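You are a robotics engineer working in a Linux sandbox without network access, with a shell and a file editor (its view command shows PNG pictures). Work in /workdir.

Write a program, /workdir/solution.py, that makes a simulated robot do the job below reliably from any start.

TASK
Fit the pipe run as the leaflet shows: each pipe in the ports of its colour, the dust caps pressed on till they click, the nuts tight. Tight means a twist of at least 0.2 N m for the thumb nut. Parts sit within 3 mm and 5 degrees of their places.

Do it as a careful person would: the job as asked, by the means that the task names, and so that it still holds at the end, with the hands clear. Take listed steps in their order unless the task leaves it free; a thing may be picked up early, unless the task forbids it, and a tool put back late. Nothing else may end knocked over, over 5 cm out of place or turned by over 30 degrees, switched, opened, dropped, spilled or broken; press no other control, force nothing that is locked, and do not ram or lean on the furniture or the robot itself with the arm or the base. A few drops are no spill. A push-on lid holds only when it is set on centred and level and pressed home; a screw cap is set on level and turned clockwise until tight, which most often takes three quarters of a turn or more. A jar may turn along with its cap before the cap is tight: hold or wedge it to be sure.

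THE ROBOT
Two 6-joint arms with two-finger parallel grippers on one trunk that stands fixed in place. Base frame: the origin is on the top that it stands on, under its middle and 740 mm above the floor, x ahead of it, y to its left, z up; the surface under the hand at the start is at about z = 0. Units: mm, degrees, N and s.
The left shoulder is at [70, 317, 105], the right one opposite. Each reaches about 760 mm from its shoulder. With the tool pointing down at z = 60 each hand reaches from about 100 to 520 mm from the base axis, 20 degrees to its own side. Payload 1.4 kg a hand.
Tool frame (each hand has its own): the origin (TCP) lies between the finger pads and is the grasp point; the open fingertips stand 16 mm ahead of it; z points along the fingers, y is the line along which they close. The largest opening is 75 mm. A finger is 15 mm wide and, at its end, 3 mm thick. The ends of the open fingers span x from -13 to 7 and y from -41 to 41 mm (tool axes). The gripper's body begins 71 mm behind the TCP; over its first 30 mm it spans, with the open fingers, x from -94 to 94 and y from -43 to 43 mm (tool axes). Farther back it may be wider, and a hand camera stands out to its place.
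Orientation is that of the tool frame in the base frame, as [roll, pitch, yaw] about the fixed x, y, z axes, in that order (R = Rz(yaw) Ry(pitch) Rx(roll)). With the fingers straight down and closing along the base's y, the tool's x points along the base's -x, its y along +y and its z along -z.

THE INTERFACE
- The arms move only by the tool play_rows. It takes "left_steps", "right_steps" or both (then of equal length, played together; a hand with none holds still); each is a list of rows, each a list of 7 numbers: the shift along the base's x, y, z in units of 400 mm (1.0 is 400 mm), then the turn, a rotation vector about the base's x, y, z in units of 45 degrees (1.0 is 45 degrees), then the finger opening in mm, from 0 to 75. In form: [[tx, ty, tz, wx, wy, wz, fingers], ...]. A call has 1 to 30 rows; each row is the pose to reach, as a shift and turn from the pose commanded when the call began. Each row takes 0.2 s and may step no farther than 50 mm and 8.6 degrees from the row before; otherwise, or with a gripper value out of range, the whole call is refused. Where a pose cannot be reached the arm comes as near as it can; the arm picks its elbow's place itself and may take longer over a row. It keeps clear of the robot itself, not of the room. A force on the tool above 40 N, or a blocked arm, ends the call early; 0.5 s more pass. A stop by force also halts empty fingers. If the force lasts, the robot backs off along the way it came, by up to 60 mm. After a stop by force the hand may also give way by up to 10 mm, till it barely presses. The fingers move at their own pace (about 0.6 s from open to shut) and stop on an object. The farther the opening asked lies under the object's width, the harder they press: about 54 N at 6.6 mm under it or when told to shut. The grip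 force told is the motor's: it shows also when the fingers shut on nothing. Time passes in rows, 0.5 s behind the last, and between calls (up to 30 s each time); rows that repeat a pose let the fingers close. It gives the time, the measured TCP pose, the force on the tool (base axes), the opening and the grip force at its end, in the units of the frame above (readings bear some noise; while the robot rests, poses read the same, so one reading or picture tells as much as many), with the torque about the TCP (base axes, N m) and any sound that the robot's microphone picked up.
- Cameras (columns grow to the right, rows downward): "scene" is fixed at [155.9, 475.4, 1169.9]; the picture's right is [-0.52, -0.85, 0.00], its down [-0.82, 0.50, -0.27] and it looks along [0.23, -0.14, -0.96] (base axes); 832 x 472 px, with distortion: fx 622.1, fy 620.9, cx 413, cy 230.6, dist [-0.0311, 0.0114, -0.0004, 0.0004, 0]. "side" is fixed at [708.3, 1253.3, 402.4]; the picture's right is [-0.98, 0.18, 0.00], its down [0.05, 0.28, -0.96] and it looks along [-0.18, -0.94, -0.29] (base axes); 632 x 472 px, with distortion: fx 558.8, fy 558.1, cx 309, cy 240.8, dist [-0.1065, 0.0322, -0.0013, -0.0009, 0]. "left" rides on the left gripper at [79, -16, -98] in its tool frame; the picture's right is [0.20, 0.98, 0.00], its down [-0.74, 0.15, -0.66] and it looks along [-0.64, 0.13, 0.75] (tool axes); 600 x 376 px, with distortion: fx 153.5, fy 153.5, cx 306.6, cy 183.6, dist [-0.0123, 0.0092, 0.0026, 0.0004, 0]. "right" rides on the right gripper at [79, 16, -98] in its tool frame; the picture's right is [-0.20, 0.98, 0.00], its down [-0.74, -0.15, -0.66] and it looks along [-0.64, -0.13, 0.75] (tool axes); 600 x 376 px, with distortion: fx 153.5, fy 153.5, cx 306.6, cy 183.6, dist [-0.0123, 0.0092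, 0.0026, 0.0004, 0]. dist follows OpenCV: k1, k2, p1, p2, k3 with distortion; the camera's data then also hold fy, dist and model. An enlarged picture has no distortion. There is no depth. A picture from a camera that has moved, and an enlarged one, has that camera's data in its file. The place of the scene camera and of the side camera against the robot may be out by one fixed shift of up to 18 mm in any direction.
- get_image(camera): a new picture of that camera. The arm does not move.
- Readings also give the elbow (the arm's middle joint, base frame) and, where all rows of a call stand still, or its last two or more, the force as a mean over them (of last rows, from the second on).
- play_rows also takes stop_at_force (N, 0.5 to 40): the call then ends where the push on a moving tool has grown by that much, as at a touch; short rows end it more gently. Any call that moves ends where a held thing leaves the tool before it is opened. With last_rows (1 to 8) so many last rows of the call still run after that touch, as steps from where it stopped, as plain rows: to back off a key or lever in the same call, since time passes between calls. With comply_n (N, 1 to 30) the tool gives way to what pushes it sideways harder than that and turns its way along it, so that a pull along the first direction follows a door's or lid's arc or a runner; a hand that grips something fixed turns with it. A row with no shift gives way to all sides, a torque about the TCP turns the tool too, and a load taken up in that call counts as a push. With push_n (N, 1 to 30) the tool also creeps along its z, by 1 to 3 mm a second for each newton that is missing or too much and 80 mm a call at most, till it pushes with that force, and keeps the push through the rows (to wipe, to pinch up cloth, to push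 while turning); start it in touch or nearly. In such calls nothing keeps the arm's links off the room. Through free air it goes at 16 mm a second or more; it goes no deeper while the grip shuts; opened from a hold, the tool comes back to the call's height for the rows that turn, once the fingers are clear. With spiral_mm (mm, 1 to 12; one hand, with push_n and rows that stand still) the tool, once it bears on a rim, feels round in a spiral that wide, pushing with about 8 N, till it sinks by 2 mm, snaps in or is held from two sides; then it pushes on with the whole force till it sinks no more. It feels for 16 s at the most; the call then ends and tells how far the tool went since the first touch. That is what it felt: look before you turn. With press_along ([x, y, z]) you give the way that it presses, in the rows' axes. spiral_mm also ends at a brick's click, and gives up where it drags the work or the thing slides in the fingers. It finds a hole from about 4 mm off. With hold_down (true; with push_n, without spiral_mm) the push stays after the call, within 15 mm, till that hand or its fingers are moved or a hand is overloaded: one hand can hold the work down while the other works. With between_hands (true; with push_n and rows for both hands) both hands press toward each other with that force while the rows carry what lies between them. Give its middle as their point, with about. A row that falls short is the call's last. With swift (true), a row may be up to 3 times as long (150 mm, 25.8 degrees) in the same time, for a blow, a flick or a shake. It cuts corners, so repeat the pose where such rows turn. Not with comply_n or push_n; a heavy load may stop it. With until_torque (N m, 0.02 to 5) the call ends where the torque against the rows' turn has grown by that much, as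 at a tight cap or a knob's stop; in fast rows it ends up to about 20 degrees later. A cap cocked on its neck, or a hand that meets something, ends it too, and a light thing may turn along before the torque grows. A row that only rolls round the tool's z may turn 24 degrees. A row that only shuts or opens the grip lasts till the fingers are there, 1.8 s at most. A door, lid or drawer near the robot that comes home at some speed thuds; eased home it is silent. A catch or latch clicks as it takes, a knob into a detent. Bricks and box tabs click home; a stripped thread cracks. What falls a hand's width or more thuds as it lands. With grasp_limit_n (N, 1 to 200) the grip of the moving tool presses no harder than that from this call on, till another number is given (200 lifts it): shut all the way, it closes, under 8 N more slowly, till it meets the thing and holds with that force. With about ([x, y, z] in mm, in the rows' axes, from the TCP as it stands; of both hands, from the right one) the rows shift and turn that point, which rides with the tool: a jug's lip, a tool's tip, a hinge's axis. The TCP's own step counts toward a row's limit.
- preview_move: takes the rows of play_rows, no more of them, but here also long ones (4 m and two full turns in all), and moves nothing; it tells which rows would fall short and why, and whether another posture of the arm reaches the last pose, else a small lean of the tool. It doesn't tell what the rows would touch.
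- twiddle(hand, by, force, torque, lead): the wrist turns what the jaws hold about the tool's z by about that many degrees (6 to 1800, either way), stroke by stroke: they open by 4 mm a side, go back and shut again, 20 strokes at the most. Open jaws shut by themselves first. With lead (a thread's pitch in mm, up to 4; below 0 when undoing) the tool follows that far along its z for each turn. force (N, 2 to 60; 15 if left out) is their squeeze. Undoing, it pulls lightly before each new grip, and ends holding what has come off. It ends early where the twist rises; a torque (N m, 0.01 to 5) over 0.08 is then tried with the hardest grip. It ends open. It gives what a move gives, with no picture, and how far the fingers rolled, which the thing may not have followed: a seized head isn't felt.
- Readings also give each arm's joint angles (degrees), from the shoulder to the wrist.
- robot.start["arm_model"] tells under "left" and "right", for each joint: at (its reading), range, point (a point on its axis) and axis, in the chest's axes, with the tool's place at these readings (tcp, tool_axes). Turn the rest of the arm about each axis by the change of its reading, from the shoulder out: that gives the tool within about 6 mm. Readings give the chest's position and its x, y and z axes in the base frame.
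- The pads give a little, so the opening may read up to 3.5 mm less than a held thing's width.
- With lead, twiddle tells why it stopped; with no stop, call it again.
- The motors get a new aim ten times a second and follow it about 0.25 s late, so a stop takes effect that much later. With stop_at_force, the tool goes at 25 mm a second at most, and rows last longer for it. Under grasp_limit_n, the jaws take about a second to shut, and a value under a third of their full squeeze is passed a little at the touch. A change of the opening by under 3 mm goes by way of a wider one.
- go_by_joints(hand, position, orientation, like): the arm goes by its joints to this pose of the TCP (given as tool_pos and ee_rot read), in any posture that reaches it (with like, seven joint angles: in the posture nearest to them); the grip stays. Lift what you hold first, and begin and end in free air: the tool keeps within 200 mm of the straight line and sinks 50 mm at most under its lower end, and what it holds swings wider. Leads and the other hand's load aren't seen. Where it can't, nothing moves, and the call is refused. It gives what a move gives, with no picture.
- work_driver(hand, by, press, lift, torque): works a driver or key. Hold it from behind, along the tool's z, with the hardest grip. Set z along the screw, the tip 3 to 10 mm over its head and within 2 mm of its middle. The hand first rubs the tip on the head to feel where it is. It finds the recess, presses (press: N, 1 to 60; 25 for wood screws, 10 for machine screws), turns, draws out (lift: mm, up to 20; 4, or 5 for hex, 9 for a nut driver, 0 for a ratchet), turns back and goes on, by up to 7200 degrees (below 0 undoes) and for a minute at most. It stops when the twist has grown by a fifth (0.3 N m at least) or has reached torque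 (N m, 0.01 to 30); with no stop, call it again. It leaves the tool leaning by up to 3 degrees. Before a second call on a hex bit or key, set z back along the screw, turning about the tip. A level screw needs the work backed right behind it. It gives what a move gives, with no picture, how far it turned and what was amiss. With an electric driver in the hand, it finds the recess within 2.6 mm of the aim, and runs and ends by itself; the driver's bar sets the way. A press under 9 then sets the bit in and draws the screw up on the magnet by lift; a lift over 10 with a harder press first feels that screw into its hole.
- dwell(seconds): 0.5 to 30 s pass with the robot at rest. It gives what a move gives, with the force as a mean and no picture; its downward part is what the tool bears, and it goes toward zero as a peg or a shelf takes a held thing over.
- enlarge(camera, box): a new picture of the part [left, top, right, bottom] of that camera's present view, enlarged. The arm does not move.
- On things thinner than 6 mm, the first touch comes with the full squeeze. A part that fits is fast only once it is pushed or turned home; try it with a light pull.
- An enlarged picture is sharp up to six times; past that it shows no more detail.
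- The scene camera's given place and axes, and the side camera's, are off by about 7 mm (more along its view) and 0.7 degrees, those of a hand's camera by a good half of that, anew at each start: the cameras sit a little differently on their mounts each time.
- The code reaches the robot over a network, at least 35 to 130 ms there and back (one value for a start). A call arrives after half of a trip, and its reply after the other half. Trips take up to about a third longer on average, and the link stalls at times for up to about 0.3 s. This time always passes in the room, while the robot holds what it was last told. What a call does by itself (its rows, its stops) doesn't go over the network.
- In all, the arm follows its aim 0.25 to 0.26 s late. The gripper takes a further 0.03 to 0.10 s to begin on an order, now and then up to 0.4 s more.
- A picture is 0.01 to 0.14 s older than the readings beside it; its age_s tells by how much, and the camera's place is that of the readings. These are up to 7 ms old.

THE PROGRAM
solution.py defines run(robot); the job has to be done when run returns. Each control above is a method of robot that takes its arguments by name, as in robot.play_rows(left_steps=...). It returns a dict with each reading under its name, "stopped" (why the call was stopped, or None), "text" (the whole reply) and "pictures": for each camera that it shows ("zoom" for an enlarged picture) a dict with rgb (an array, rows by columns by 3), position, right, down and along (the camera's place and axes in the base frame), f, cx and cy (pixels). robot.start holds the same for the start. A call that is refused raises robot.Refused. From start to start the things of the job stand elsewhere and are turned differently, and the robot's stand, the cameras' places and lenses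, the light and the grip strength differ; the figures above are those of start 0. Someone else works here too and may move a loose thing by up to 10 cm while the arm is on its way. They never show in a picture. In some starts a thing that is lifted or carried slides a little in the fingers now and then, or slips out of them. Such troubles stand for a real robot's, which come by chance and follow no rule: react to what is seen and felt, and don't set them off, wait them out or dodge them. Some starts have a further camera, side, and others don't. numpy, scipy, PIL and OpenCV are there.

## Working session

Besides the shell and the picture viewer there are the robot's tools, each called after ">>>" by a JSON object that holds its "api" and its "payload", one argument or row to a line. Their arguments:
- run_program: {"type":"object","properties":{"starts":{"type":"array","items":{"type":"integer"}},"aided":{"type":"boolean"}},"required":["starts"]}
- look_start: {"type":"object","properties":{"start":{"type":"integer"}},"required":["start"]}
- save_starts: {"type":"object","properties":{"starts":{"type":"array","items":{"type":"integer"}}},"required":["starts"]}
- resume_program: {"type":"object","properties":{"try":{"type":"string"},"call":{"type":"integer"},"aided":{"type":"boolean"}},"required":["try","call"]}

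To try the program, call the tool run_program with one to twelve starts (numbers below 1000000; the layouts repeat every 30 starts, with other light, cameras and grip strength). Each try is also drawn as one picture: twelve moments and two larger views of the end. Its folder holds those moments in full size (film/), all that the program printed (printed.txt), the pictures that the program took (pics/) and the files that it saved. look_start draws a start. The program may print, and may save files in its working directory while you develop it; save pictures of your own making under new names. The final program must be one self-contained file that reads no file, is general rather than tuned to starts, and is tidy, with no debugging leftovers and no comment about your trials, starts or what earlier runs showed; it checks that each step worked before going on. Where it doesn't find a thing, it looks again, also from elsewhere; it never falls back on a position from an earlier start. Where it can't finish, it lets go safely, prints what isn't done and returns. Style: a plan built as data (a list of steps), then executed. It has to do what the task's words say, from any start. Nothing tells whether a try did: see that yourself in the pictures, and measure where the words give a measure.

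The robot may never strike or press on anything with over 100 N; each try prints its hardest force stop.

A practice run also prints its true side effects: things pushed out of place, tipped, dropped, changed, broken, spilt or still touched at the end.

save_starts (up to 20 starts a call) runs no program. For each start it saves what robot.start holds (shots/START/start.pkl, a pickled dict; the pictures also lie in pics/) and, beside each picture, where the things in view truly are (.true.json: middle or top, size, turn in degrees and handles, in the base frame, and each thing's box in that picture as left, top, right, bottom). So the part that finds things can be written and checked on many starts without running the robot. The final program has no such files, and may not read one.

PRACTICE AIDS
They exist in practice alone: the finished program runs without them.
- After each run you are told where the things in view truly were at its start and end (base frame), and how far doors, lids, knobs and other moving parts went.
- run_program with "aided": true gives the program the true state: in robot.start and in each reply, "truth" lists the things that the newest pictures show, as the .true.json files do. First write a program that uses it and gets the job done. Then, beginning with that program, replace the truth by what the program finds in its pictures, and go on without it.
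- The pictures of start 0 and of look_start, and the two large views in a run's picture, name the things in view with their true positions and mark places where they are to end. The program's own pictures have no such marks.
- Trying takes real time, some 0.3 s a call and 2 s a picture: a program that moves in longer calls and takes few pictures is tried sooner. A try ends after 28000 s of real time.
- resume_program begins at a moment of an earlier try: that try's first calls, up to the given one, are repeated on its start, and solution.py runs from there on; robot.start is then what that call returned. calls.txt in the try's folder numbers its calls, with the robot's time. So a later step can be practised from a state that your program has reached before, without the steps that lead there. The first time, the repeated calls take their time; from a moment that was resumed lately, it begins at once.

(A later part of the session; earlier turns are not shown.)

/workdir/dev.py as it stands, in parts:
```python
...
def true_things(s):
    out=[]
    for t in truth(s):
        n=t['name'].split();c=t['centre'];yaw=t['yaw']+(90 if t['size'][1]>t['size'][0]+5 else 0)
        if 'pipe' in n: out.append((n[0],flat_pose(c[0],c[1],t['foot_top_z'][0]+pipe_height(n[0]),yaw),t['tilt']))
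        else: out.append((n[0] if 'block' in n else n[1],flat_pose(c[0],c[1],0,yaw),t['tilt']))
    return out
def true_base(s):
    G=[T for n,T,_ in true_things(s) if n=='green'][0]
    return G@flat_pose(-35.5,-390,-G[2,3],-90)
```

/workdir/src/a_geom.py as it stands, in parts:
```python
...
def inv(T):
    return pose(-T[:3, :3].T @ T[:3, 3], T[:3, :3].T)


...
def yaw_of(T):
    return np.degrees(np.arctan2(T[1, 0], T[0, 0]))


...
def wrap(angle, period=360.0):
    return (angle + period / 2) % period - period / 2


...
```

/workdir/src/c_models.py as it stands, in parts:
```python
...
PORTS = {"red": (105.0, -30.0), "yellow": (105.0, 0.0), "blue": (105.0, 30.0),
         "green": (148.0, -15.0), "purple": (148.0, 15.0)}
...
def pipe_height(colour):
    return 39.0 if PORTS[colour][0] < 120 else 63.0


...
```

```bash
cd /workdir && sed -n 240,460p src/i_skills.py; cat src/z_run.py src/y_dbg.py build.py
```

```text
    def gap_to_seat(self):
        """Draws back, and sees how far the thing stands above its seat."""
        arm, thing = self.arm, self.thing
        for back in (LIFT, 15.0):
            arm.draw_back(back)
            self.scene.put(thing, self.goal, self.fixture, spread_of(0.5, 0.5, 3.5, 1, 1 if self.kind.round else 2, 0.3))
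            self.sight_fixture(self.kind.around(thing.where(), 45))
            if self.lookout.correct(arm, thing, self.lookout.snap(arm, thing), 0.35):
                gaps = place(inv(self.goal) @ thing.pose, self.kind.tips)[:, 2] - self.kind.tips[:, 2]
                dbg("SEATED", self.kind.name, gaps)  #dbg
                return gaps.max()
        raise Lost(f"the {self.kind.name} is not on its seat")

    def seat_with(self, seat, press_home):
        """Puts the thing on its seat, and takes hold of it again for as long as it is not home."""
        self.enter(seat, self.slip_in)
        for attempt in range(3):
            self.lower()
            home, held = press_home(attempt), self.thing.pose
            self.let_go()
            if self.gap_to_seat() < 2 + 0.4 * attempt and home:
                self.scene.put(self.thing, self.goal, self.fixture, spread_of(0.4, 0.4, 0.7, 0.3, 0.3, 0.3))
                return
            self.grasp(self.thing.where() @ inv(held), inv(held))
            if self.height() > self.rise - 4:
                self.withdraw(HOVER)
                self.enter(seat, self.slip_in)
        raise Trouble(f"the {self.kind.name} does not go home")

    def push_on(self, seat):
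        def press_home(attempt):
            self.press((3, 6, 10) if attempt == 0 else (6, 12, 18), lambda: attempt == 0 and self.height() < 1)
            return True
        self.seat_with(seat, press_home)

    def click_on(self, seat):
        def press_home(attempt):
            self.press((5, 9, 13, 18, 26), self.clicked)
            return self.clicked() or attempt > 0
        self.arm.sounds.clear()
        self.seat_with(seat, press_home)

    def catch_thread(self, aside):
        """Rests the nut on its stud, turns it a little, and tells by a light pull whether it is still loose."""
        arm = self.arm
        self.sink(self.rise - 4, aside, 3.0)
        rest = self.height()
        arm.follow([arm.joints(self.tool_at(rest - 3, yaw)) for yaw in np.arange(-7.5, -61, -7.5)], SLOW, 8.0)
        rest = self.height()
        arm.glide(self.tool_at(rest + 8, -60), stride=CREEP)
        dbg("nut pulled", rest, self.height() - rest, arm.force, arm.sounds)  #dbg
        return np.array([self.height() > rest + 4.5])

    def holds_twist(self):
        """Twists the nut with the hardest grip, and tells whether it stands against that."""
        arm = self.arm
        arm.set_grip(0)
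        if not self.holding():
            raise Lost("the thumb nut is not on its stud")
        for twist in (0.6 * TIGHT, TIGHT, TIGHT, TIGHT, TIGHT):
            before = arm.q[5]  #dbg
            try:
                arm.bear(0, twist)
            except Slipped:
                return True
            dbg("twist", twist, "turned", before - arm.q[5], arm.twist())  #dbg
            if arm.twist() > 0.8 * TIGHT or arm.twist() < 0.3 * twist:
                break
        return arm.twist() > 0.6 * TIGHT

    def turn_along(self, path):
        """Turns the nut through these readings with a light grip, and tells whether it has grown stiff."""
        try:
            self.arm.follow(list(path), SLOW + 4, 8.0)
        except Slipped:
            return True
        dbg("turned", "twist", self.arm.twist(), "M", DBG["plays"][-1]["moment"], self.arm.width, self.arm.squeeze)  #dbg
        return self.arm.twist() > 0.3

    def take_up_stroke(self):
        """Brings the open fingers of the arm that turns it best around the nut. Gives the stroke in the base plate's frame."""
        nut, opening = self.thing, self.kind.width + 2 * SIDE_ROOM
        middle = self.fixture.where() @ raised(self.goal, THREAD_LENGTH / 2)
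        self.arm.draw_back(LIFT)
        strokes = {arm: best_stroke(Space(self.scene, arm, opening, nut), self.kind, middle) for arm in self.scene.arms}
        self.arm = arm = max(strokes, key=lambda each: strokes[each][1] * (1.5 if each is self.arm else 1.0))
        if strokes[arm][0] is None:
            raise Trouble("no room to turn the thumb nut")
        stroke = inv(self.fixture.where()) @ strokes[arm][0]
        dbg("stroke", arm.hand, len(stroke), turn_of(stroke[0, :3, :3] @ TOOL_DOWN))  #dbg
        arm.set_grip(opening)
        self.lookout.travel(arm, arm.joints(backed(self.fixture.where() @ stroke[0], LIFT)))
        self.sight_fixture(self.kind.around(nut.where(), 70))
        self.scene.put(nut, raised(self.goal, THREAD_LENGTH), self.fixture, spread_of(0.4, 0.4, 3, 0.3, 0.3, 0.3))
        self.lookout.correct(arm, nut, self.lookout.snap(arm, nut), 0.35)
        self.reach(self.fixture.where() @ stroke[0])
        return stroke

    def tighten(self):
        """Runs the nut down stroke by stroke with a grip that slips before it can do harm, and then twists it tight."""
        stroke, arm = self.take_up_stroke(), self.arm
        back, forth = (arm.joints(raised(self.fixture.where() @ stroke, by)) for by in (0.0, -1.0))
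        turns, stiff = 0.0, False

        def step_reached():
            return int(np.abs(back - arm.q).max(1).argmin())
        while turns < THREAD_LENGTH / THREAD_PITCH + 4:
            if (stiff or turns > THREAD_LENGTH / THREAD_PITCH + 1) and self.holds_twist():
                return
            arm.set_grip(self.kind.width - 3.5)
            if not self.holding():
                raise Lost("the thumb nut is not on its stud")
            rest = forth[min(step_reached() + 1, len(forth) - 1):]
            stiff = any(self.turn_along(piece) for piece in np.array_split(rest, 1 if turns < 4.3 else (len(rest) + 8) // 9))
            turns += max(1, step_reached()) * STROKE_STEP / 360
            dbg("turns", turns, stiff)  #dbg
            arm.set_grip(self.kind.width + 2 * SIDE_ROOM)
            arm.follow(list(back[max(0, step_reached() - 1)::-1]), SLOW + 4, 8.0)
        raise Trouble("the thumb nut does not come tight")

    def screw_on(self, seat):
        self.enter(seat, self.catch_thread)
        self.let_go(THREAD_LENGTH)
        for _ in range(3):
            try:
                self.tighten()
                self.let_go()
                if self.gap_to_seat() < 3:
                    return
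            except Lost:
                raise
            except Trouble as trouble:  #dbg
                dbg("TROUBLE nut", trouble)  #dbg
                self.let_go(THREAD_LENGTH)  #dbg
            except Trouble:
                self.let_go(THREAD_LENGTH)
        raise Trouble("the thumb nut does not go down tight")

    def set_down(self):
        arm, thing, kind = self.arm, self.thing, self.kind
        self.check_hold()
        self.lookout.travel(arm, arm.joints(self.tool_at(LIFT)))
        self.check_hold()
        arm.glide(self.tool_at(LIFT - 10), self.tool_at(5), stride=CREEP)
        self.sink(-12, 0.0, 2.5)
        T = thing.where()
        dbg("set down", self.misses().ravel())  #dbg
        arm.bear(0)
        self.scene.put(thing, flat_pose(*T[:2, 3], kind.stand, yaw_of(T)), None, resting_spread(kind, 3, 1))
        arm.set_grip(kind.width + 2 * SIDE_ROOM)
        arm.draw_back(LOOK_FROM)

    def put_aside(self):
        """Takes the held thing off its guides, if it is on them, and sets it down on a free spot."""
        self.withdraw(HOVER)
        self.check_hold()
        self.goal, self.rise = inv(self.fixture.where()) @ spot_for_held(self.scene, self.fixture, self.thing), 0.0
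        self.set_down()


class Fitter(Lookout):
    """Fits the parts one after another, and picks up again after what goes wrong."""

    handling = None

    def fill(self, seat, skill):
        """Brings a part to this seat and makes it fast there."""
        mishaps = 0
        for _ in range(12):
            try:
                self.recover(mishaps)
                loose = [part for part in self.parts if part.kind is seat.kind and part.parent is None]
                if not set(loose) & set(self.scene.things):
                    self.survey()
                found = [part for part in loose if part in self.scene.things]
                if not found:
                    raise Trouble(f"no {seat.kind.name} was found")
                carry, final = best_carry(self.scene, self.fixture, found, seat)
                dbg("carry", carry.arm.hand, turn_of(carry.grip[:3, :3] @ TOOL_DOWN), carry.grip[:3, 3], "from", carry.thing.where()[:3, 3].round(), "to", carry.goal[:3, 3].round())  #dbg
                self.handling = Handling(self, carry)
                self.handling.pick_up()
                if final:
                    skill(self.handling, seat)
                else:
                    self.handling.set_down()
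                self.handling = None
                if final:
                    return
            except Trouble as trouble:
                dbg("TROUBLE", type(trouble).__name__, trouble)  #dbg
                self.arms[0].robot.get_image(camera="scene")  #dbg
                mishaps += 1 if self.handling else 4
                if mishaps > 7 or self.handling and self.handling.thing.parent is self.fixture and not isinstance(trouble, Lost):
                    raise
        raise Trouble(f"the {seat.kind.name} could not be fitted")

    def recover(self, mishaps):
        """Frees the hand after a carry that went wrong, and finds the thing again, with its neighbours if it went wrong before."""
        if self.handling is None:
            return
        arm, thing = self.handling.arm, self.handling.thing
        if thing.parent is arm and self.handling.holding():
            self.handling.put_aside()
        last, self.handling = thing.where()[:3, 3], None
        if thing.parent is arm:
            self.forget(thing)
        arm.set_grip(max(arm.width + 6, thing.kind.width + 2 * LET_GO))
        if arm.where()[2, 3] < 160:
            arm.draw_back(LIFT)
        near = [part for part in self.parts if part.parent is None and np.linalg.norm(part.where()[:3, 3] - last) < 180]
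        self.survey(last, 6, [thing] + near * (mishaps > 1))

    def stand_back(self):
        """Sets down what a hand still holds, and takes both hands away from the work."""
        for tidy in [lambda: self.recover(0)] + [lambda arm=arm: self.travel(arm, arm.rest) for arm in self.arms]:
            try:
                tidy()
            except Trouble as trouble:
                print(f"While standing back: {trouble}.")


# ---------------------------------------------------------------- the job

PLAN = [
    ("press the dust caps on", cap_seats(), Handling.click_on),
    ("lay the black blocks", block_seats("black"), Handling.push_on),
    ("plug in the short pipes", pipe_seats("yellow", "blue", "red"), Handling.push_on),
    ("lay the brown blocks", block_seats("brown"), Handling.push_on),
    ("plug in the long pipes", pipe_seats("purple", "green"), Handling.push_on),
    ("lay the cream blocks", block_seats("cream"), Handling.push_on),
    ("tighten the thumb nuts", nut_seats(), Handling.screw_on),
]


def run(robot):
    robot = Counted(robot)  #dbg
    todo = [(name, seat, skill) for name, seats, skill in PLAN for seat in seats]
    fitter = Fitter(robot, [seat.kind for _, seat, _ in todo])
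    if RESUME:  #dbg
        fitter = dbg_load(RESUME, robot); del todo[:len(todo) - fitter.left]; fitter.get_bearings = fitter.survey = lambda: None  #dbg
    try:
        fitter.get_bearings()
        fitter.survey()
        while todo:
            fitter.left = len(todo); vars(fitter).pop("get_bearings", 0); vars(fitter).pop("survey", 0); dbg_snap(fitter, f"{19 - len(todo)} {todo[0][1].kind.name}")  #dbg
            _, seat, skill = todo[0]
            fitter.fill(seat, skill)
            todo.pop(0)
    except Trouble as trouble:
        print(f"Stopped, since {trouble}.")
    except Exception:  #dbg
        print(traceback.format_exc()[-400:]); dbg_save(); return  #dbg
    fitter.stand_back()
    print("Not done: " + "; ".join(dict.fromkeys(name for name, _, _ in todo)) + "." if todo else "The pipe run is fitted.")
    print(19 - len(todo), DBG["t"], DBG["pics"], round(time.time() - DBG["wall"]), sum("TROUBLE" in l for l in DBG["lines"])); dbg_save()  #dbg


# ---------------------------------------------------------------- development only
import pickle, time, base64, zlib, traceback
np.set_printoptions(precision=2, suppress=True, linewidth=220)
DBG = dict(calls=0, pics=0, t=0.0, notes=[], lines=[], plays=[], snaps={}, wall=time.time())


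class Counted:
    def __init__(self, robot):
        self._robot, self.start, self.Refused = robot, robot.start, robot.Refused

    def __getattr__(self, name):
        def call(**k):
            DBG["calls"] += 1
            r = getattr(self._robot, name)(**k)
            DBG["t"] = r.get("t", DBG["t"])
            return r
        return call


def dbg(*a):
    def f(x):
        if isinstance(x, (float, np.floating)): return f"{x:.2f}"
        if isinstance(x, tuple): return "(" + " ".join(map(f, x)) + ")"
        return str(x)
    DBG["lines"].append(f"[{DBG['calls']} {DBG['t']:.0f}s] " + " ".join(map(f, a)))


def dbg_play(arm, reply):
    DBG["plays"].append(dict(call=DBG["calls"], h=arm.hand, t=reply["t"], aim=arm.aim.copy(), q=arm.q.copy(), force=arm.force, moment=reply.get(arm.hand + "_moment"), width=arm.width,
                             squeeze=arm.squeeze, text=reply["text"], T=arm.where()))


def dbg_picture(picture):
    DBG["pics"] += 1
    picture.index, picture.call = DBG["pics"], DBG["calls"]


def dbg_fit(tag, job, arm, thing, pictures, fit, seen, guess=None):
    guess = thing.where() if guess is None else guess
    dbg(tag, arm.hand[0], thing.kind.name, "pic", [p.call for p in pictures], "ok" if seen else "NO", "sup", fit.support, "n", int(fit.count), "moved", nudge_of(inv(guess) @ fit.pose).round(1),
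        "at", fit.pose[:3, 3].round())
    DBG["notes"].append(dict(tag=tag, call=DBG["calls"], h=arm.hand, kind=thing.kind.name, pics=[p.call for p in pictures], camera=arm.camera(), guess=guess, pose=fit.pose, seen=seen,
                             support=fit.support, count=fit.count, width=arm.width, tool=arm.where(), q=arm.q.copy(), gain=arm.gain, spread=getattr(fit, "spread", None),
                             others=[(t.kind.name, t.where()) for t in job.scene.things if t is not thing]))


def all_kinds():
    return {k.name: k for k in list(KINDS.values()) + [FIXTURE, TRAY, LEAFLET, ROOM]}


class Saver(pickle.Pickler):
    def persistent_id(self, o):
        if isinstance(o, Kind): return "K" + o.name
        if isinstance(o, Counted): return "R"
        if isinstance(o, Picture): return "P" + zlib.compress(pickle.dumps({k: v for k, v in vars(o).items() if k not in ("rgb", "features", "slopes")})).hex()
        if isinstance(o, type) and o.__name__ in globals() and globals()[o.__name__] is o and hasattr(o, "__dict__") and o.__module__ == Kind.__module__: return "C" + o.__name__


def dbg_snap(job, label):
    import io
    b = io.BytesIO(); Saver(b, 2).dump(job)
    DBG["snaps"][DBG["calls"]] = (label, zlib.compress(b.getvalue()))
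    dbg("SNAP", label)
    dbg_save()


def dbg_load(data, robot):
    import io

    class Loader(pickle.Unpickler):
        def persistent_load(self, k):
            if k[0] == "K": return all_kinds()[k[1:]]
            if k[0] == "C": return globals()[k[1:]]
            if k[0] == "P":
                p = Picture.__new__(Picture); vars(p).update(pickle.loads(zlib.decompress(bytes.fromhex(k[1:])))); p.rgb = np.zeros((376, 600, 3), np.uint8); return p
            return robot
    return Loader(io.BytesIO(zlib.decompress(data))).load()


def dbg_save():
    open("log.txt", "w").write("\n".join(DBG["lines"]) + "\n")
    pickle.dump({k: DBG[k] for k in ("notes", "plays", "snaps")}, open("log.pkl", "wb"))
import sys,glob,pickle,base64
# python3 build.py [tail.py|final] [rundir call]: library + tail -> solution.py ; with rundir+call embeds that snapshot as RESUME
a=sys.argv[1:];final=a[:1]==['final']
files=sorted(glob.glob('/workdir/src/[a-%s]_*.py'%('x' if final else 'y')))
src=''.join(open(f).read() for f in files)
if not final:
    if len(a)>2:
        S=pickle.load(open(f'/workdir/runs/{a[1]}/log.pkl','rb'))['snaps'][int(a[2])];print(S[0])
        src+=f"\nRESUME = base64.b64decode({base64.b64encode(S[1])!r})\nDBG['calls'] = {int(a[2])}\n"
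    else: src+="\nRESUME = None\n"
src+=open(a[0] if a and not final else '/workdir/src/z_run.py').read()
if final: src=''.join(l for l in src.splitlines(True) if '#dbg' not in l)
open('/workdir/solution.py','w').write(src);compile(src,'solution.py','exec');print(len(src.splitlines()),'lines')
```

```bash
cd /workdir && cat ed.py dev.py t19.py t21.py t33.py mv.py mock.py truth.py
```

```text
def sub(f,a,b,all=False):
    f='/workdir/src/'+f if '/' not in f else f
    s=open(f).read(); assert a in s,(f,a); open(f,'w').write(s.replace(a,b) if all else s.replace(a,b,1))
def cut(f,a,b,new):
    "replace from the start of a up to (not including) b"
    f='/workdir/src/'+f if '/' not in f else f
    s=open(f).read(); i=s.index(a); j=s.index(b,i+1) if b else len(s); open(f,'w').write(s[:i]+new+s[j:])
import pickle,sys,json,glob,time,os
for f in sorted(glob.glob('/workdir/src/[a-y]_*.py')): exec(compile(open(f).read(),f,'exec'))
from mont import mont
np.set_printoptions(precision=2,suppress=True,linewidth=200)
def load(f):
    f=f[:-4] if f.endswith('.png') else f
    c=json.load(open(f+'.json'));c['rgb']=cv2.imread(f+'.png')[...,::-1].copy();return c
def draw(p,camera,solids,T,others=(),scale=2,im=None,col=(255,0,255),spacing=5):
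    if im is None: im=cv2.resize(p.rgb[...,::-1],None,fx=scale,fy=scale,interpolation=cv2.INTER_CUBIC)
    e=Edges(View(p,camera,list(others)),solids,T,spacing)
    if len(e.points):
      for u,v in p.pixels(place(inv(camera)@T,e.points)): cv2.circle(im,(int(((u+.5)*scale-.5)*16),int(((v+.5)*scale-.5)*16)),12,col,-1,cv2.LINE_AA,4)
    return im
def plot(series,w=300,h=260,title='',line=True):
    im=np.full((h,w,3),255,np.uint8);X=np.concatenate([s[0] for s in series]);Y=np.concatenate([s[1] for s in series])
    x0,x1,y0,y1=X.min(),X.max()+1e-9,Y.min(),Y.max()+1e-9
    for (x,y),c in zip(series,[(200,0,0),(0,140,255),(0,150,0),(0,0,220),(150,0,150),(0,0,0)]):
        P=np.c_[10+(np.array(x)-x0)/(x1-x0)*(w-20),h-25-(np.array(y)-y0)/(y1-y0)*(h-45)].astype(np.int32)
        if line: cv2.polylines(im,[P],False,c,1,cv2.LINE_AA)
        for p in P: cv2.circle(im,tuple(map(int,p)),2,c,-1)
    cv2.putText(im,f'{title} x {x0:.2f}..{x1:.2f} y {y0:.2f}..{y1:.2f}',(3,h-6),0,.4,(0,0,0),1,cv2.LINE_AA);return im
def LOG(s,run='008'):
    L=pickle.load(open(f'/workdir/runs/{run}_start{s}/log.pkl','rb'))
    for l in L:
        for d in l['pics']: d['rgb']=cv2.imdecode(d['rgb'],1)
    return L
from truth import truth
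def true_things(s):
    out=[]
    for t in truth(s):
        n=t['name'].split();c=t['centre'];yaw=t['yaw']+(90 if t['size'][1]>t['size'][0]+5 else 0)
        if 'pipe' in n: out.append((n[0],flat_pose(c[0],c[1],t['foot_top_z'][0]+pipe_height(n[0]),yaw),t['tilt']))
        else: out.append((n[0] if 'block' in n else n[1],flat_pose(c[0],c[1],0,yaw),t['tilt']))
    return out
def true_base(s):
    G=[T for n,T,_ in true_things(s) if n=='green'][0]
    return G@flat_pose(-35.5,-390,-G[2,3],-90)
# offline: plan all steps on true layouts
from dev import *
from mock import Mock
def true_job(s,cls=None):
    job=(cls or Lookout)(Counted(Mock(s)),[]);sc=job.scene
    sc.put(job.fixture,true_base(s),None,spread_of(1,1,1,.1,.1,.1))
    sc.put(Thing(ROOM,np.eye(4)),np.eye(4),job.fixture,np.zeros((6,6)));sc.put(job.tray,TRAY_PLACE,job.fixture,np.zeros((6,6)));sc.put(job.leaflet,shifted(LEAFLET_PLACE,(0,-8,0)),job.fixture,np.zeros((6,6)))
    for a in job.arms:
        a.q=a.rest=np.r_[a.q[0],HOME[1:]]
    for a in job.arms:
        sp=Space(sc,a,OPEN);a.q=a.rest=max([np.r_[o*SIDE[a.hand],p] for p in REST_POSTURES for o in (90,60,120)],key=sp.gap)
    for n,T,tilt in true_things(s):
        t=Thing(KINDS[n],T);job.parts.append(t);sc.put(t,T,None,spread_of(1,1,1,.1,.1,.1))
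    return job
if __name__=='__main__':
  exec(open('src/z_run.py').read())
  for s in map(int,sys.argv[1:]):
    job=true_job(s);out=[];t0=time.time()
    for seat in [seat for _,seats,_ in PLAN for seat in seats]:
        L=[p for p in job.parts if p.kind is seat.kind and p.parent is None];txt=seat.kind.name[:3]+':'
        if not L: continue
        th=L[0]
        try:
            for i in range(3):
                c,final=best_carry(job.scene,job.fixture,L,seat);th=c.thing
                d=turn_of(c.grip[:3,:3]@TOOL_DOWN);txt+=f"{c.arm.hand[0]}{c.cost:.0f}"+(f"({d[0]:.0f},{d[1]:.0f})" if np.abs(d).max()>12 else '')+('' if final else '>')
                th.pose=c.goal
                if final: break
            if seat.kind is KINDS['nut']: txt+="s"+"/".join(f"{best_stroke(Space(job.scene,a,40,th),th.kind,raised(c.goal,3.5))[1]:.0f}" for a in job.arms)
        except Trouble as e: txt+='FAIL'
        th.pose,th.parent=seat.pose,job.fixture;out.append(txt)
    print(s,f'{time.time()-t0:.0f}s',' '.join(out),flush=True)
# dry run of the skills with the kinematic mock and vision switched off
from t19 import *
exec(open('src/z_run.py').read())
real_fit=fit_body
fit_body=lambda p,c,s,g,*a,**k: Fit(g,np.eye(6),1.,50.)
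import t19,dev;dev.fit_body=fit_body
for s in map(int,sys.argv[1:]):
    job=true_job(s,Fitter);m=job.arms[0].robot._robot
    for a in job.arms: m.q[a.hand]=a.q.copy();a.anchor()
    Lookout.correct=lambda *a,**k:True
    Arm.twist=lambda a:0.7*(a.grip==0);Handling.catch_thread=(lambda old:lambda h,a:old(h,a)&False)(Handling.catch_thread)
    pr=m.play_rows
    def play_rows(**k):
        r=pr(**k)
        for h in SIDE:
            if r[h+'_grip_width']<m.cur.width: r[h+'_grip_width']=m.cur.width-1;r[h+'_grasp_force']=50
        r['text']='heard: snap';return r
    m.play_rows=play_rows;os.chdir('/tmp');t0=time.time()
    try:
      for _,seats,skill in PLAN:
        for seat in seats:
            if any(p.kind is seat.kind and p.parent is None for p in job.parts): m.cur=seat.kind;job.fill(seat,skill)
    except Exception: print(traceback.format_exc()[-900:])
    open('/tmp/dry.txt','w').write('\n'.join(DBG['lines']));print(s,m.t,m.n,time.time()-t0,[l[:150] for l in DBG['lines'] if 'TROUBLE' in l or 'RIM' in l][:5]);DBG['lines'].clear();os.chdir('/workdir')
from dev import *
from mock import Mock
def snap(r,call,s=0):
    S=pickle.load(open(f'/workdir/runs/{r}/log.pkl','rb'))['snaps']
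    call=max(c for c in S if c<=call)
    return dbg_load(S[call][1],Counted(Mock(s)))
if __name__=='__main__':
    job=snap('013_start0',55)
    from t19 import true_base
    print(job.fixture.where()[:3,3],yaw_of(job.fixture.where()),true_base(0)[:3,3],yaw_of(true_base(0)),[a.rest for a in job.arms])
    cap=[p for p in job.parts if p.kind is KINDS['cap']][0]
    for seat in cap_seats():
        P=Planner(job.scene,job.fixture,cap,seat)
        T=job.fixture.where()@seat.pose
        for h in P.ends:
            n0=np.isfinite(h.cost).sum()
            print(T[:3,3],h.space.arm.hand,n0,end=' ')
            if n0:
                G=np.array([min((h.space.gaps(q) for q in h.joints[(slice(None),)+tuple(at)]),key=lambda g:(g+BULK_ALLOWANCE).min()) for at in np.argwhere(np.isfinite(h.cost))])
                print(G[(G+BULK_ALLOWANCE).min(1).argmax()],end='')
            print()
# python3 mv.py cols scale [raw] run:call ... : overlays for listed (run, picture call) pairs -> v/a.png
from view import *
c,sc=int(sys.argv[1]),float(sys.argv[2]);ims=[];lab=[]
for a in sys.argv[3:]:
    if a=='raw': continue
    r,calls=a.split(':');N=run_log(r)['notes']
    for call in map(int,calls.split(',')):
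        n=[n for n in N if call in n['pics']]
        if n: ims.append(overlay(r,n[-1],n[-1]['pics'].index(call),'raw' in sys.argv,max(1,sc)));lab.append(f"{r[9:]}:{call} {n[-1]['support']:.2f}")
        else: ims.append(cv2.resize(run_pic(r,call).rgb[...,::-1],None,fx=max(1,sc),fy=max(1,sc)));lab.append(f"{r[9:]}:{call}")
mont(ims,'/workdir/v/a.png',c,min(sc,1),lab)
# kinematic stand-in for the robot: checks row limits, no physics, blank pictures
from dev import *
class Mock:
    class Refused(Exception): pass
    def __init__(s,start):
        s.start=pickle.load(open(f'/workdir/shots/{start}/start.pkl','rb'));s.t=0;s.n=0
        s.q={h:joints_of(h,s.start[h+'_joint angles']) for h in SIDE};s.cmd={h:forward(h,s.q[h]) for h in SIDE};s.w={h:75 for h in SIDE}
    def reply(s):
        r=dict(t=s.t,stopped=None,text='');s.n+=1
        for h in SIDE:
            T=forward(h,s.q[h]);q=s.q[h];k=-SIDE[h]
            r.update({h+'_tool_pos':T[:3,3].round(1),h+'_ee_rot':Rotation.from_matrix(T[:3,:3]).as_euler('xyz',degrees=True).round(1),h+'_joint angles':np.round([k*q[0],q[1],0,q[2],q[3],90-k*q[4],-k*q[5]],1),h+'_grip_width':s.w[h],h+'_grasp_force':0,h+'_force':[0,0,0],h+'_moment':[0,0,0]})
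        return r
    def go(s,h,T):
        s.cmd[h]=T;c=inverse(h,T);s.q[h]=np.clip(s.q[h],c-friction_lag(c,.9),c-friction_lag(c,-.9))
    def go_by_joints(s,hand,position,orientation):
        s.go(hand,pose(position,Rotation.from_euler('xyz',orientation,degrees=True).as_matrix()));return s.reply()
    def play_rows(s,left_steps=None,right_steps=None,**k):
        for h,rows in (('left',left_steps),('right',right_steps)):
            if rows is None: continue
            assert 1<=len(rows)<=30;O=s.cmd[h]
            for r in rows:
                T=pose(O[:3,3]+np.array(r[:3])*400,turn(np.array(r[3:6])*45)@O[:3,:3]);d=nudge_of(inv(s.cmd[h])@T)
                assert np.linalg.norm(d[:3])<=50 and np.linalg.norm(d[3:])<=8.6,d
                s.go(h,T);s.w[h]=r[6];s.t+=.2
        s.t+=.6;return s.reply()
    def get_image(s,camera): return dict(pictures={camera:s.start['pictures'][camera]})
    def enlarge(s,camera,box): return dict(pictures={'zoom':s.start['pictures'][camera]})
if __name__=='__main__':
    ns={};exec(open('/workdir/solution.py').read(),ns);os.makedirs('/tmp/mock',exist_ok=True);os.chdir('/tmp/mock')
    for st in sys.argv[1:]:
        m=Mock(int(st));ns['run'](m);print(st,m.t,m.n)
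import json,glob,numpy as np
def truth(s):
    out=[]
    for f in sorted(glob.glob(f'/workdir/shots/{s}/pics/*.true.json')):
        for t in json.load(open(f))['things']:
            if not any(t['name']==o['name'] and np.allclose(t['centre'],o['centre'],atol=2) for o in out): out.append(t)
    return out
```

View /workdir/shots/18/pics/000_scene.png

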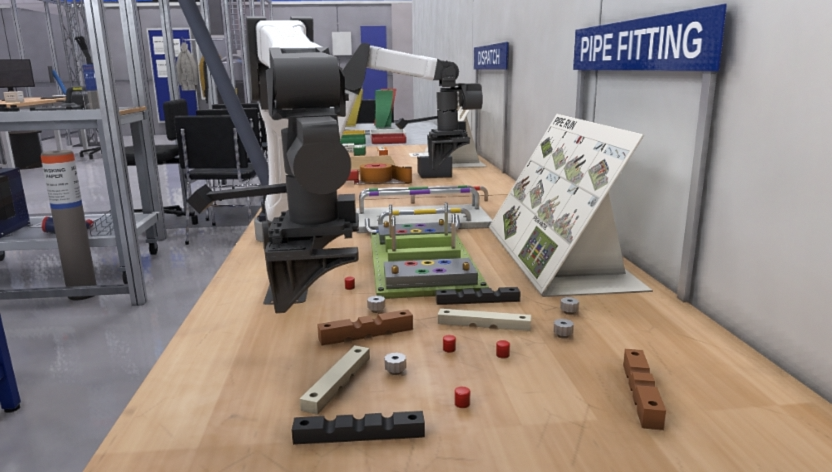

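```bash
cd /workdir && cat > t41.py <<'E'
from t19 import *
for s in range(20):
    B=true_base(s);out=[]
    for n,T,tilt in true_things(s):
        if n in PORTS:
            L=inv(B)@T;out.append(f"{n[:1]}({L[0,3]:.0f},{L[1,3]:.0f},{T[2,3]-pipe_height(n):.1f},y{wrap(yaw_of(L),180):.0f}{',t%d'%tilt if tilt>1 else ''})")
    print(s,' '.join(sorted(out)))
E
python3 t41.py; grep -n "identify . .* pipe" runs/014_start2/log.txt | head -5; grep -n "correct . tray" runs/014_start2/log.txt | head -3; cat view.py; ls runs/014_start2/pics | head -3; python3 -c "
import cv2,glob
print(cv2.imread(sorted(glob.glob('/workdir/runs/014_start2/pics/*zoom*.png'))[5]).shape)"
```

```text
0 b(-278,36,4.0,y-90) g(-390,36,4.0,y-90) p(-353,35,4.0,y-90) r(-99,101,0.0,y8) y(-242,35,4.0,y-90)
1 b(-279,36,4.0,y-90) g(-390,36,4.0,y-90) p(-353,36,4.0,y-90) r(-316,36,4.0,y-90) y(-176,-80,0.0,y-84)
2 b(-279,36,4.0,y-90) g(-390,36,4.0,y-90) p(-353,36,4.0,y-90) r(-316,36,4.0,y-90) y(-180,36,0.0,y84)
3 b(-279,36,4.0,y-90) g(-390,36,4.0,y-90) p(-353,36,4.0,y-90) r(-464,122,0.0,y73) y(-167,-50,0.0,y-66,t8)
4 b(-279,36,4.0,y-90) g(-390,36,4.0,y-90) p(-353,36,4.0,y-90) r(-461,94,0.0,y-67) y(-129,60,3.0,y41)
5 b(-279,36,4.0,y-90) g(-390,36,4.0,y-90) p(-353,36,4.0,y-90) r(-180,20,0.0,y78) y(-242,36,4.0,y-90)
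6 b(-186,-26,0.0,y-88) g(-390,36,4.0,y-90) p(-353,36,4.0,y-90) r(-316,36,4.0,y-90) y(-492,17,0.0,y69)
7 b(-95,132,0.0,y-15) g(-390,36,4.0,y-90) p(-353,36,4.0,y-90) r(-511,-68,0.0,y-80) y(-242,36,4.0,y-90)
8 b(-279,36,4.0,y-90) g(-390,36,4.0,y-90) p(-353,36,4.0,y-90) r(-316,36,4.0,y-90) y(-242,36,4.0,y-90)
9 b(-140,24,3.0,y58) g(-390,36,4.0,y-90) p(-353,36,4.0,y-90) r(-489,-58,0.0,y-69) y(-242,36,4.0,y-90)
10 b(-279,36,4.0,y-90) g(-390,36,4.0,y-90) p(-353,36,4.0,y-90) r(-133,-50,3.0,y-56) y(-450,50,0.0,y72)
11 b(-279,36,4.0,y-90) g(-390,36,4.0,y-90) p(-353,36,4.0,y-90) r(-479,25,0.0,y-68) y(-117,-65,3.0,y-37)
12 b(-279,36,4.0,y-90) g(-390,36,4.0,y-90) p(-353,36,4.0,y-90) r(-502,27,0.0,y-85) y(1,136,0.0,y-9)
13 b(-279,36,4.0,y-90) g(-390,36,4.0,y-90) p(-353,36,4.0,y-90) r(-130,-53,3.0,y-44) y(-242,36,4.0,y-90)
14 b(-173,38,0.0,y82) g(-390,36,4.0,y-90) p(-353,36,4.0,y-90) r(-316,36,4.0,y-90) y(-242,36,4.0,y-90)
15 b(-467,-1,0.0,y64) g(-390,36,4.0,y-90) p(-353,36,4.0,y-90) r(-316,36,4.0,y-90) y(-177,24,0.0,y69)
16 b(-279,36,4.0,y-90) g(-390,36,4.0,y-90) p(-353,36,4.0,y-90) r(-316,36,4.0,y-90) y(-170,-68,0.0,y-79)
17 b(-279,36,4.0,y-90) g(-390,36,4.0,y-90) p(-353,36,4.0,y-90) r(-316,36,4.0,y-90) y(-242,36,4.0,y-90)
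18 b(-214,4,-4.0,y90,t131) g(-390,36,4.0,y-90) p(-353,36,4.0,y-90) r(-509,138,0.0,y-90) y(-242,36,4.0,y-90)
19 b(-279,36,4.0,y-90) g(-390,36,4.0,y-90) p(-353,36,4.0,y-90) r(-316,36,4.0,y-90) y(-242,36,4.0,y-90)
36:[44 56s] identify l purple pipe pic [44] ok sup 0.77 n 162 moved [ 0.8 -2.3  2.6 -0.1  0.4  1.4] at [330. 137.  66.]
38:[45 56s] identify l green pipe pic [45] ok sup 0.79 n 153 moved [-0.1 -0.6  1.9 -0.2  0.4  1.4] at [329. 174.  65.]
40:[46 56s] identify l yellow pipe pic [46] ok sup 0.68 n 175 moved [-1.2  0.8 -2.  -0.7 -0.2 -0.9] at [336. -36.  37.]
42:[47 56s] identify l blue pipe pic [47] ok sup 0.89 n 163 moved [-2.6 -0.8  3.5  0.2  0.9  1.1] at [332.  64.  43.]
44:[48 56s] identify l red pipe pic [48] ok sup 0.89 n 165 moved [1.4 0.9 3.1 0.8 1.1 1. ] at [331. 101.  42.]
34:[41 56s] correct l tray pic [41] ok sup 0.83 n 210 moved [-0.8 -0.3 -0.4  0.1  0.2 -0. ] at [331. 101.  -0.]
# python3 view.py rundir [filter words...] : overlays of logged fits -> v/a.png ; options c=cols s=scale n=from:to raw
from dev import *
def run_log(r): return pickle.load(open(f'/workdir/runs/{r}/log.pkl','rb'))
def run_pic(r,call):
    F=sorted(glob.glob(f'/workdir/runs/{r}/pics/*_zoom.png'),key=lambda f:int(os.path.basename(f).split('_')[0]))
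    C=[int(l.split()[0]) for l in open(f'/workdir/runs/{r}/calls.txt') if 'enlarge' in l]
    return Picture(load(F[C.index(call)-len(C)]))
def overlay(r,n,k=0,raw=False,scale=1):
    p=run_pic(r,n['pics'][k]);K=all_kinds();solids=gripper_solids(n['width']) if n['kind']=='fingers' else K[n['kind']].solids
    others=[(K[a].solids,T) for a,T in n['others'] if a!='room']+([] if n['kind']=='fingers' else [(gripper_solids(n['width']),n['tool'])])
    if raw: return cv2.resize(p.rgb[...,::-1],None,fx=scale,fy=scale,interpolation=cv2.INTER_CUBIC)
    return draw(p,n['camera'],solids,n['pose'],others,scale,col=(255,0,255) if n['seen'] else (255,255,0),spacing=7)
if __name__=='__main__':
    r=sys.argv[1];o=dict(a.split('=') for a in sys.argv[2:] if '=' in a);w=[a for a in sys.argv[2:] if '=' not in a and a!='raw']
    lo,hi=map(int,o.get('n','0:99999').split(':'))
    N=[n for n in run_log(r)['notes'] if lo<=n['call']<=hi and all(any(y in n['tag']+' '+n['kind']+(' ok' if n['seen'] else ' NO') for y in x.split('|')) for x in w)][:int(o.get('m',24))]
    sc=float(o.get('s',0.6));ims=[];lab=[]
    for n in N:
        for k in range(len(n['pics'])):
            ims.append(overlay(r,n,k,'raw' in sys.argv,max(1,sc)));lab.append(f"{n['pics'][k]} {n['kind']} {n['support']:.2f}")
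    mont(ims,'/workdir/v/a.png',int(o.get('c',4)),min(sc,1),lab);print(len(ims))
000_left.json
000_left.png
000_right.json
(377, 600, 3)
```

```bash
cd /workdir && python3 mv.py 2 1 raw 014_start2:41,47 014_start19:40 && grep -n "tray" runs/014_start19/log.txt | head -3; cat runs/014_start2/pics/010_zoom.json 2>/dev/null | head -c 600
```

```text
46:[53 69s] correct l tray pic [53] ok sup 0.68 n 223 moved [-5.7 -5.6 -4.1 -0.7  0.1  0.2] at [337. 401.  -4.]
```

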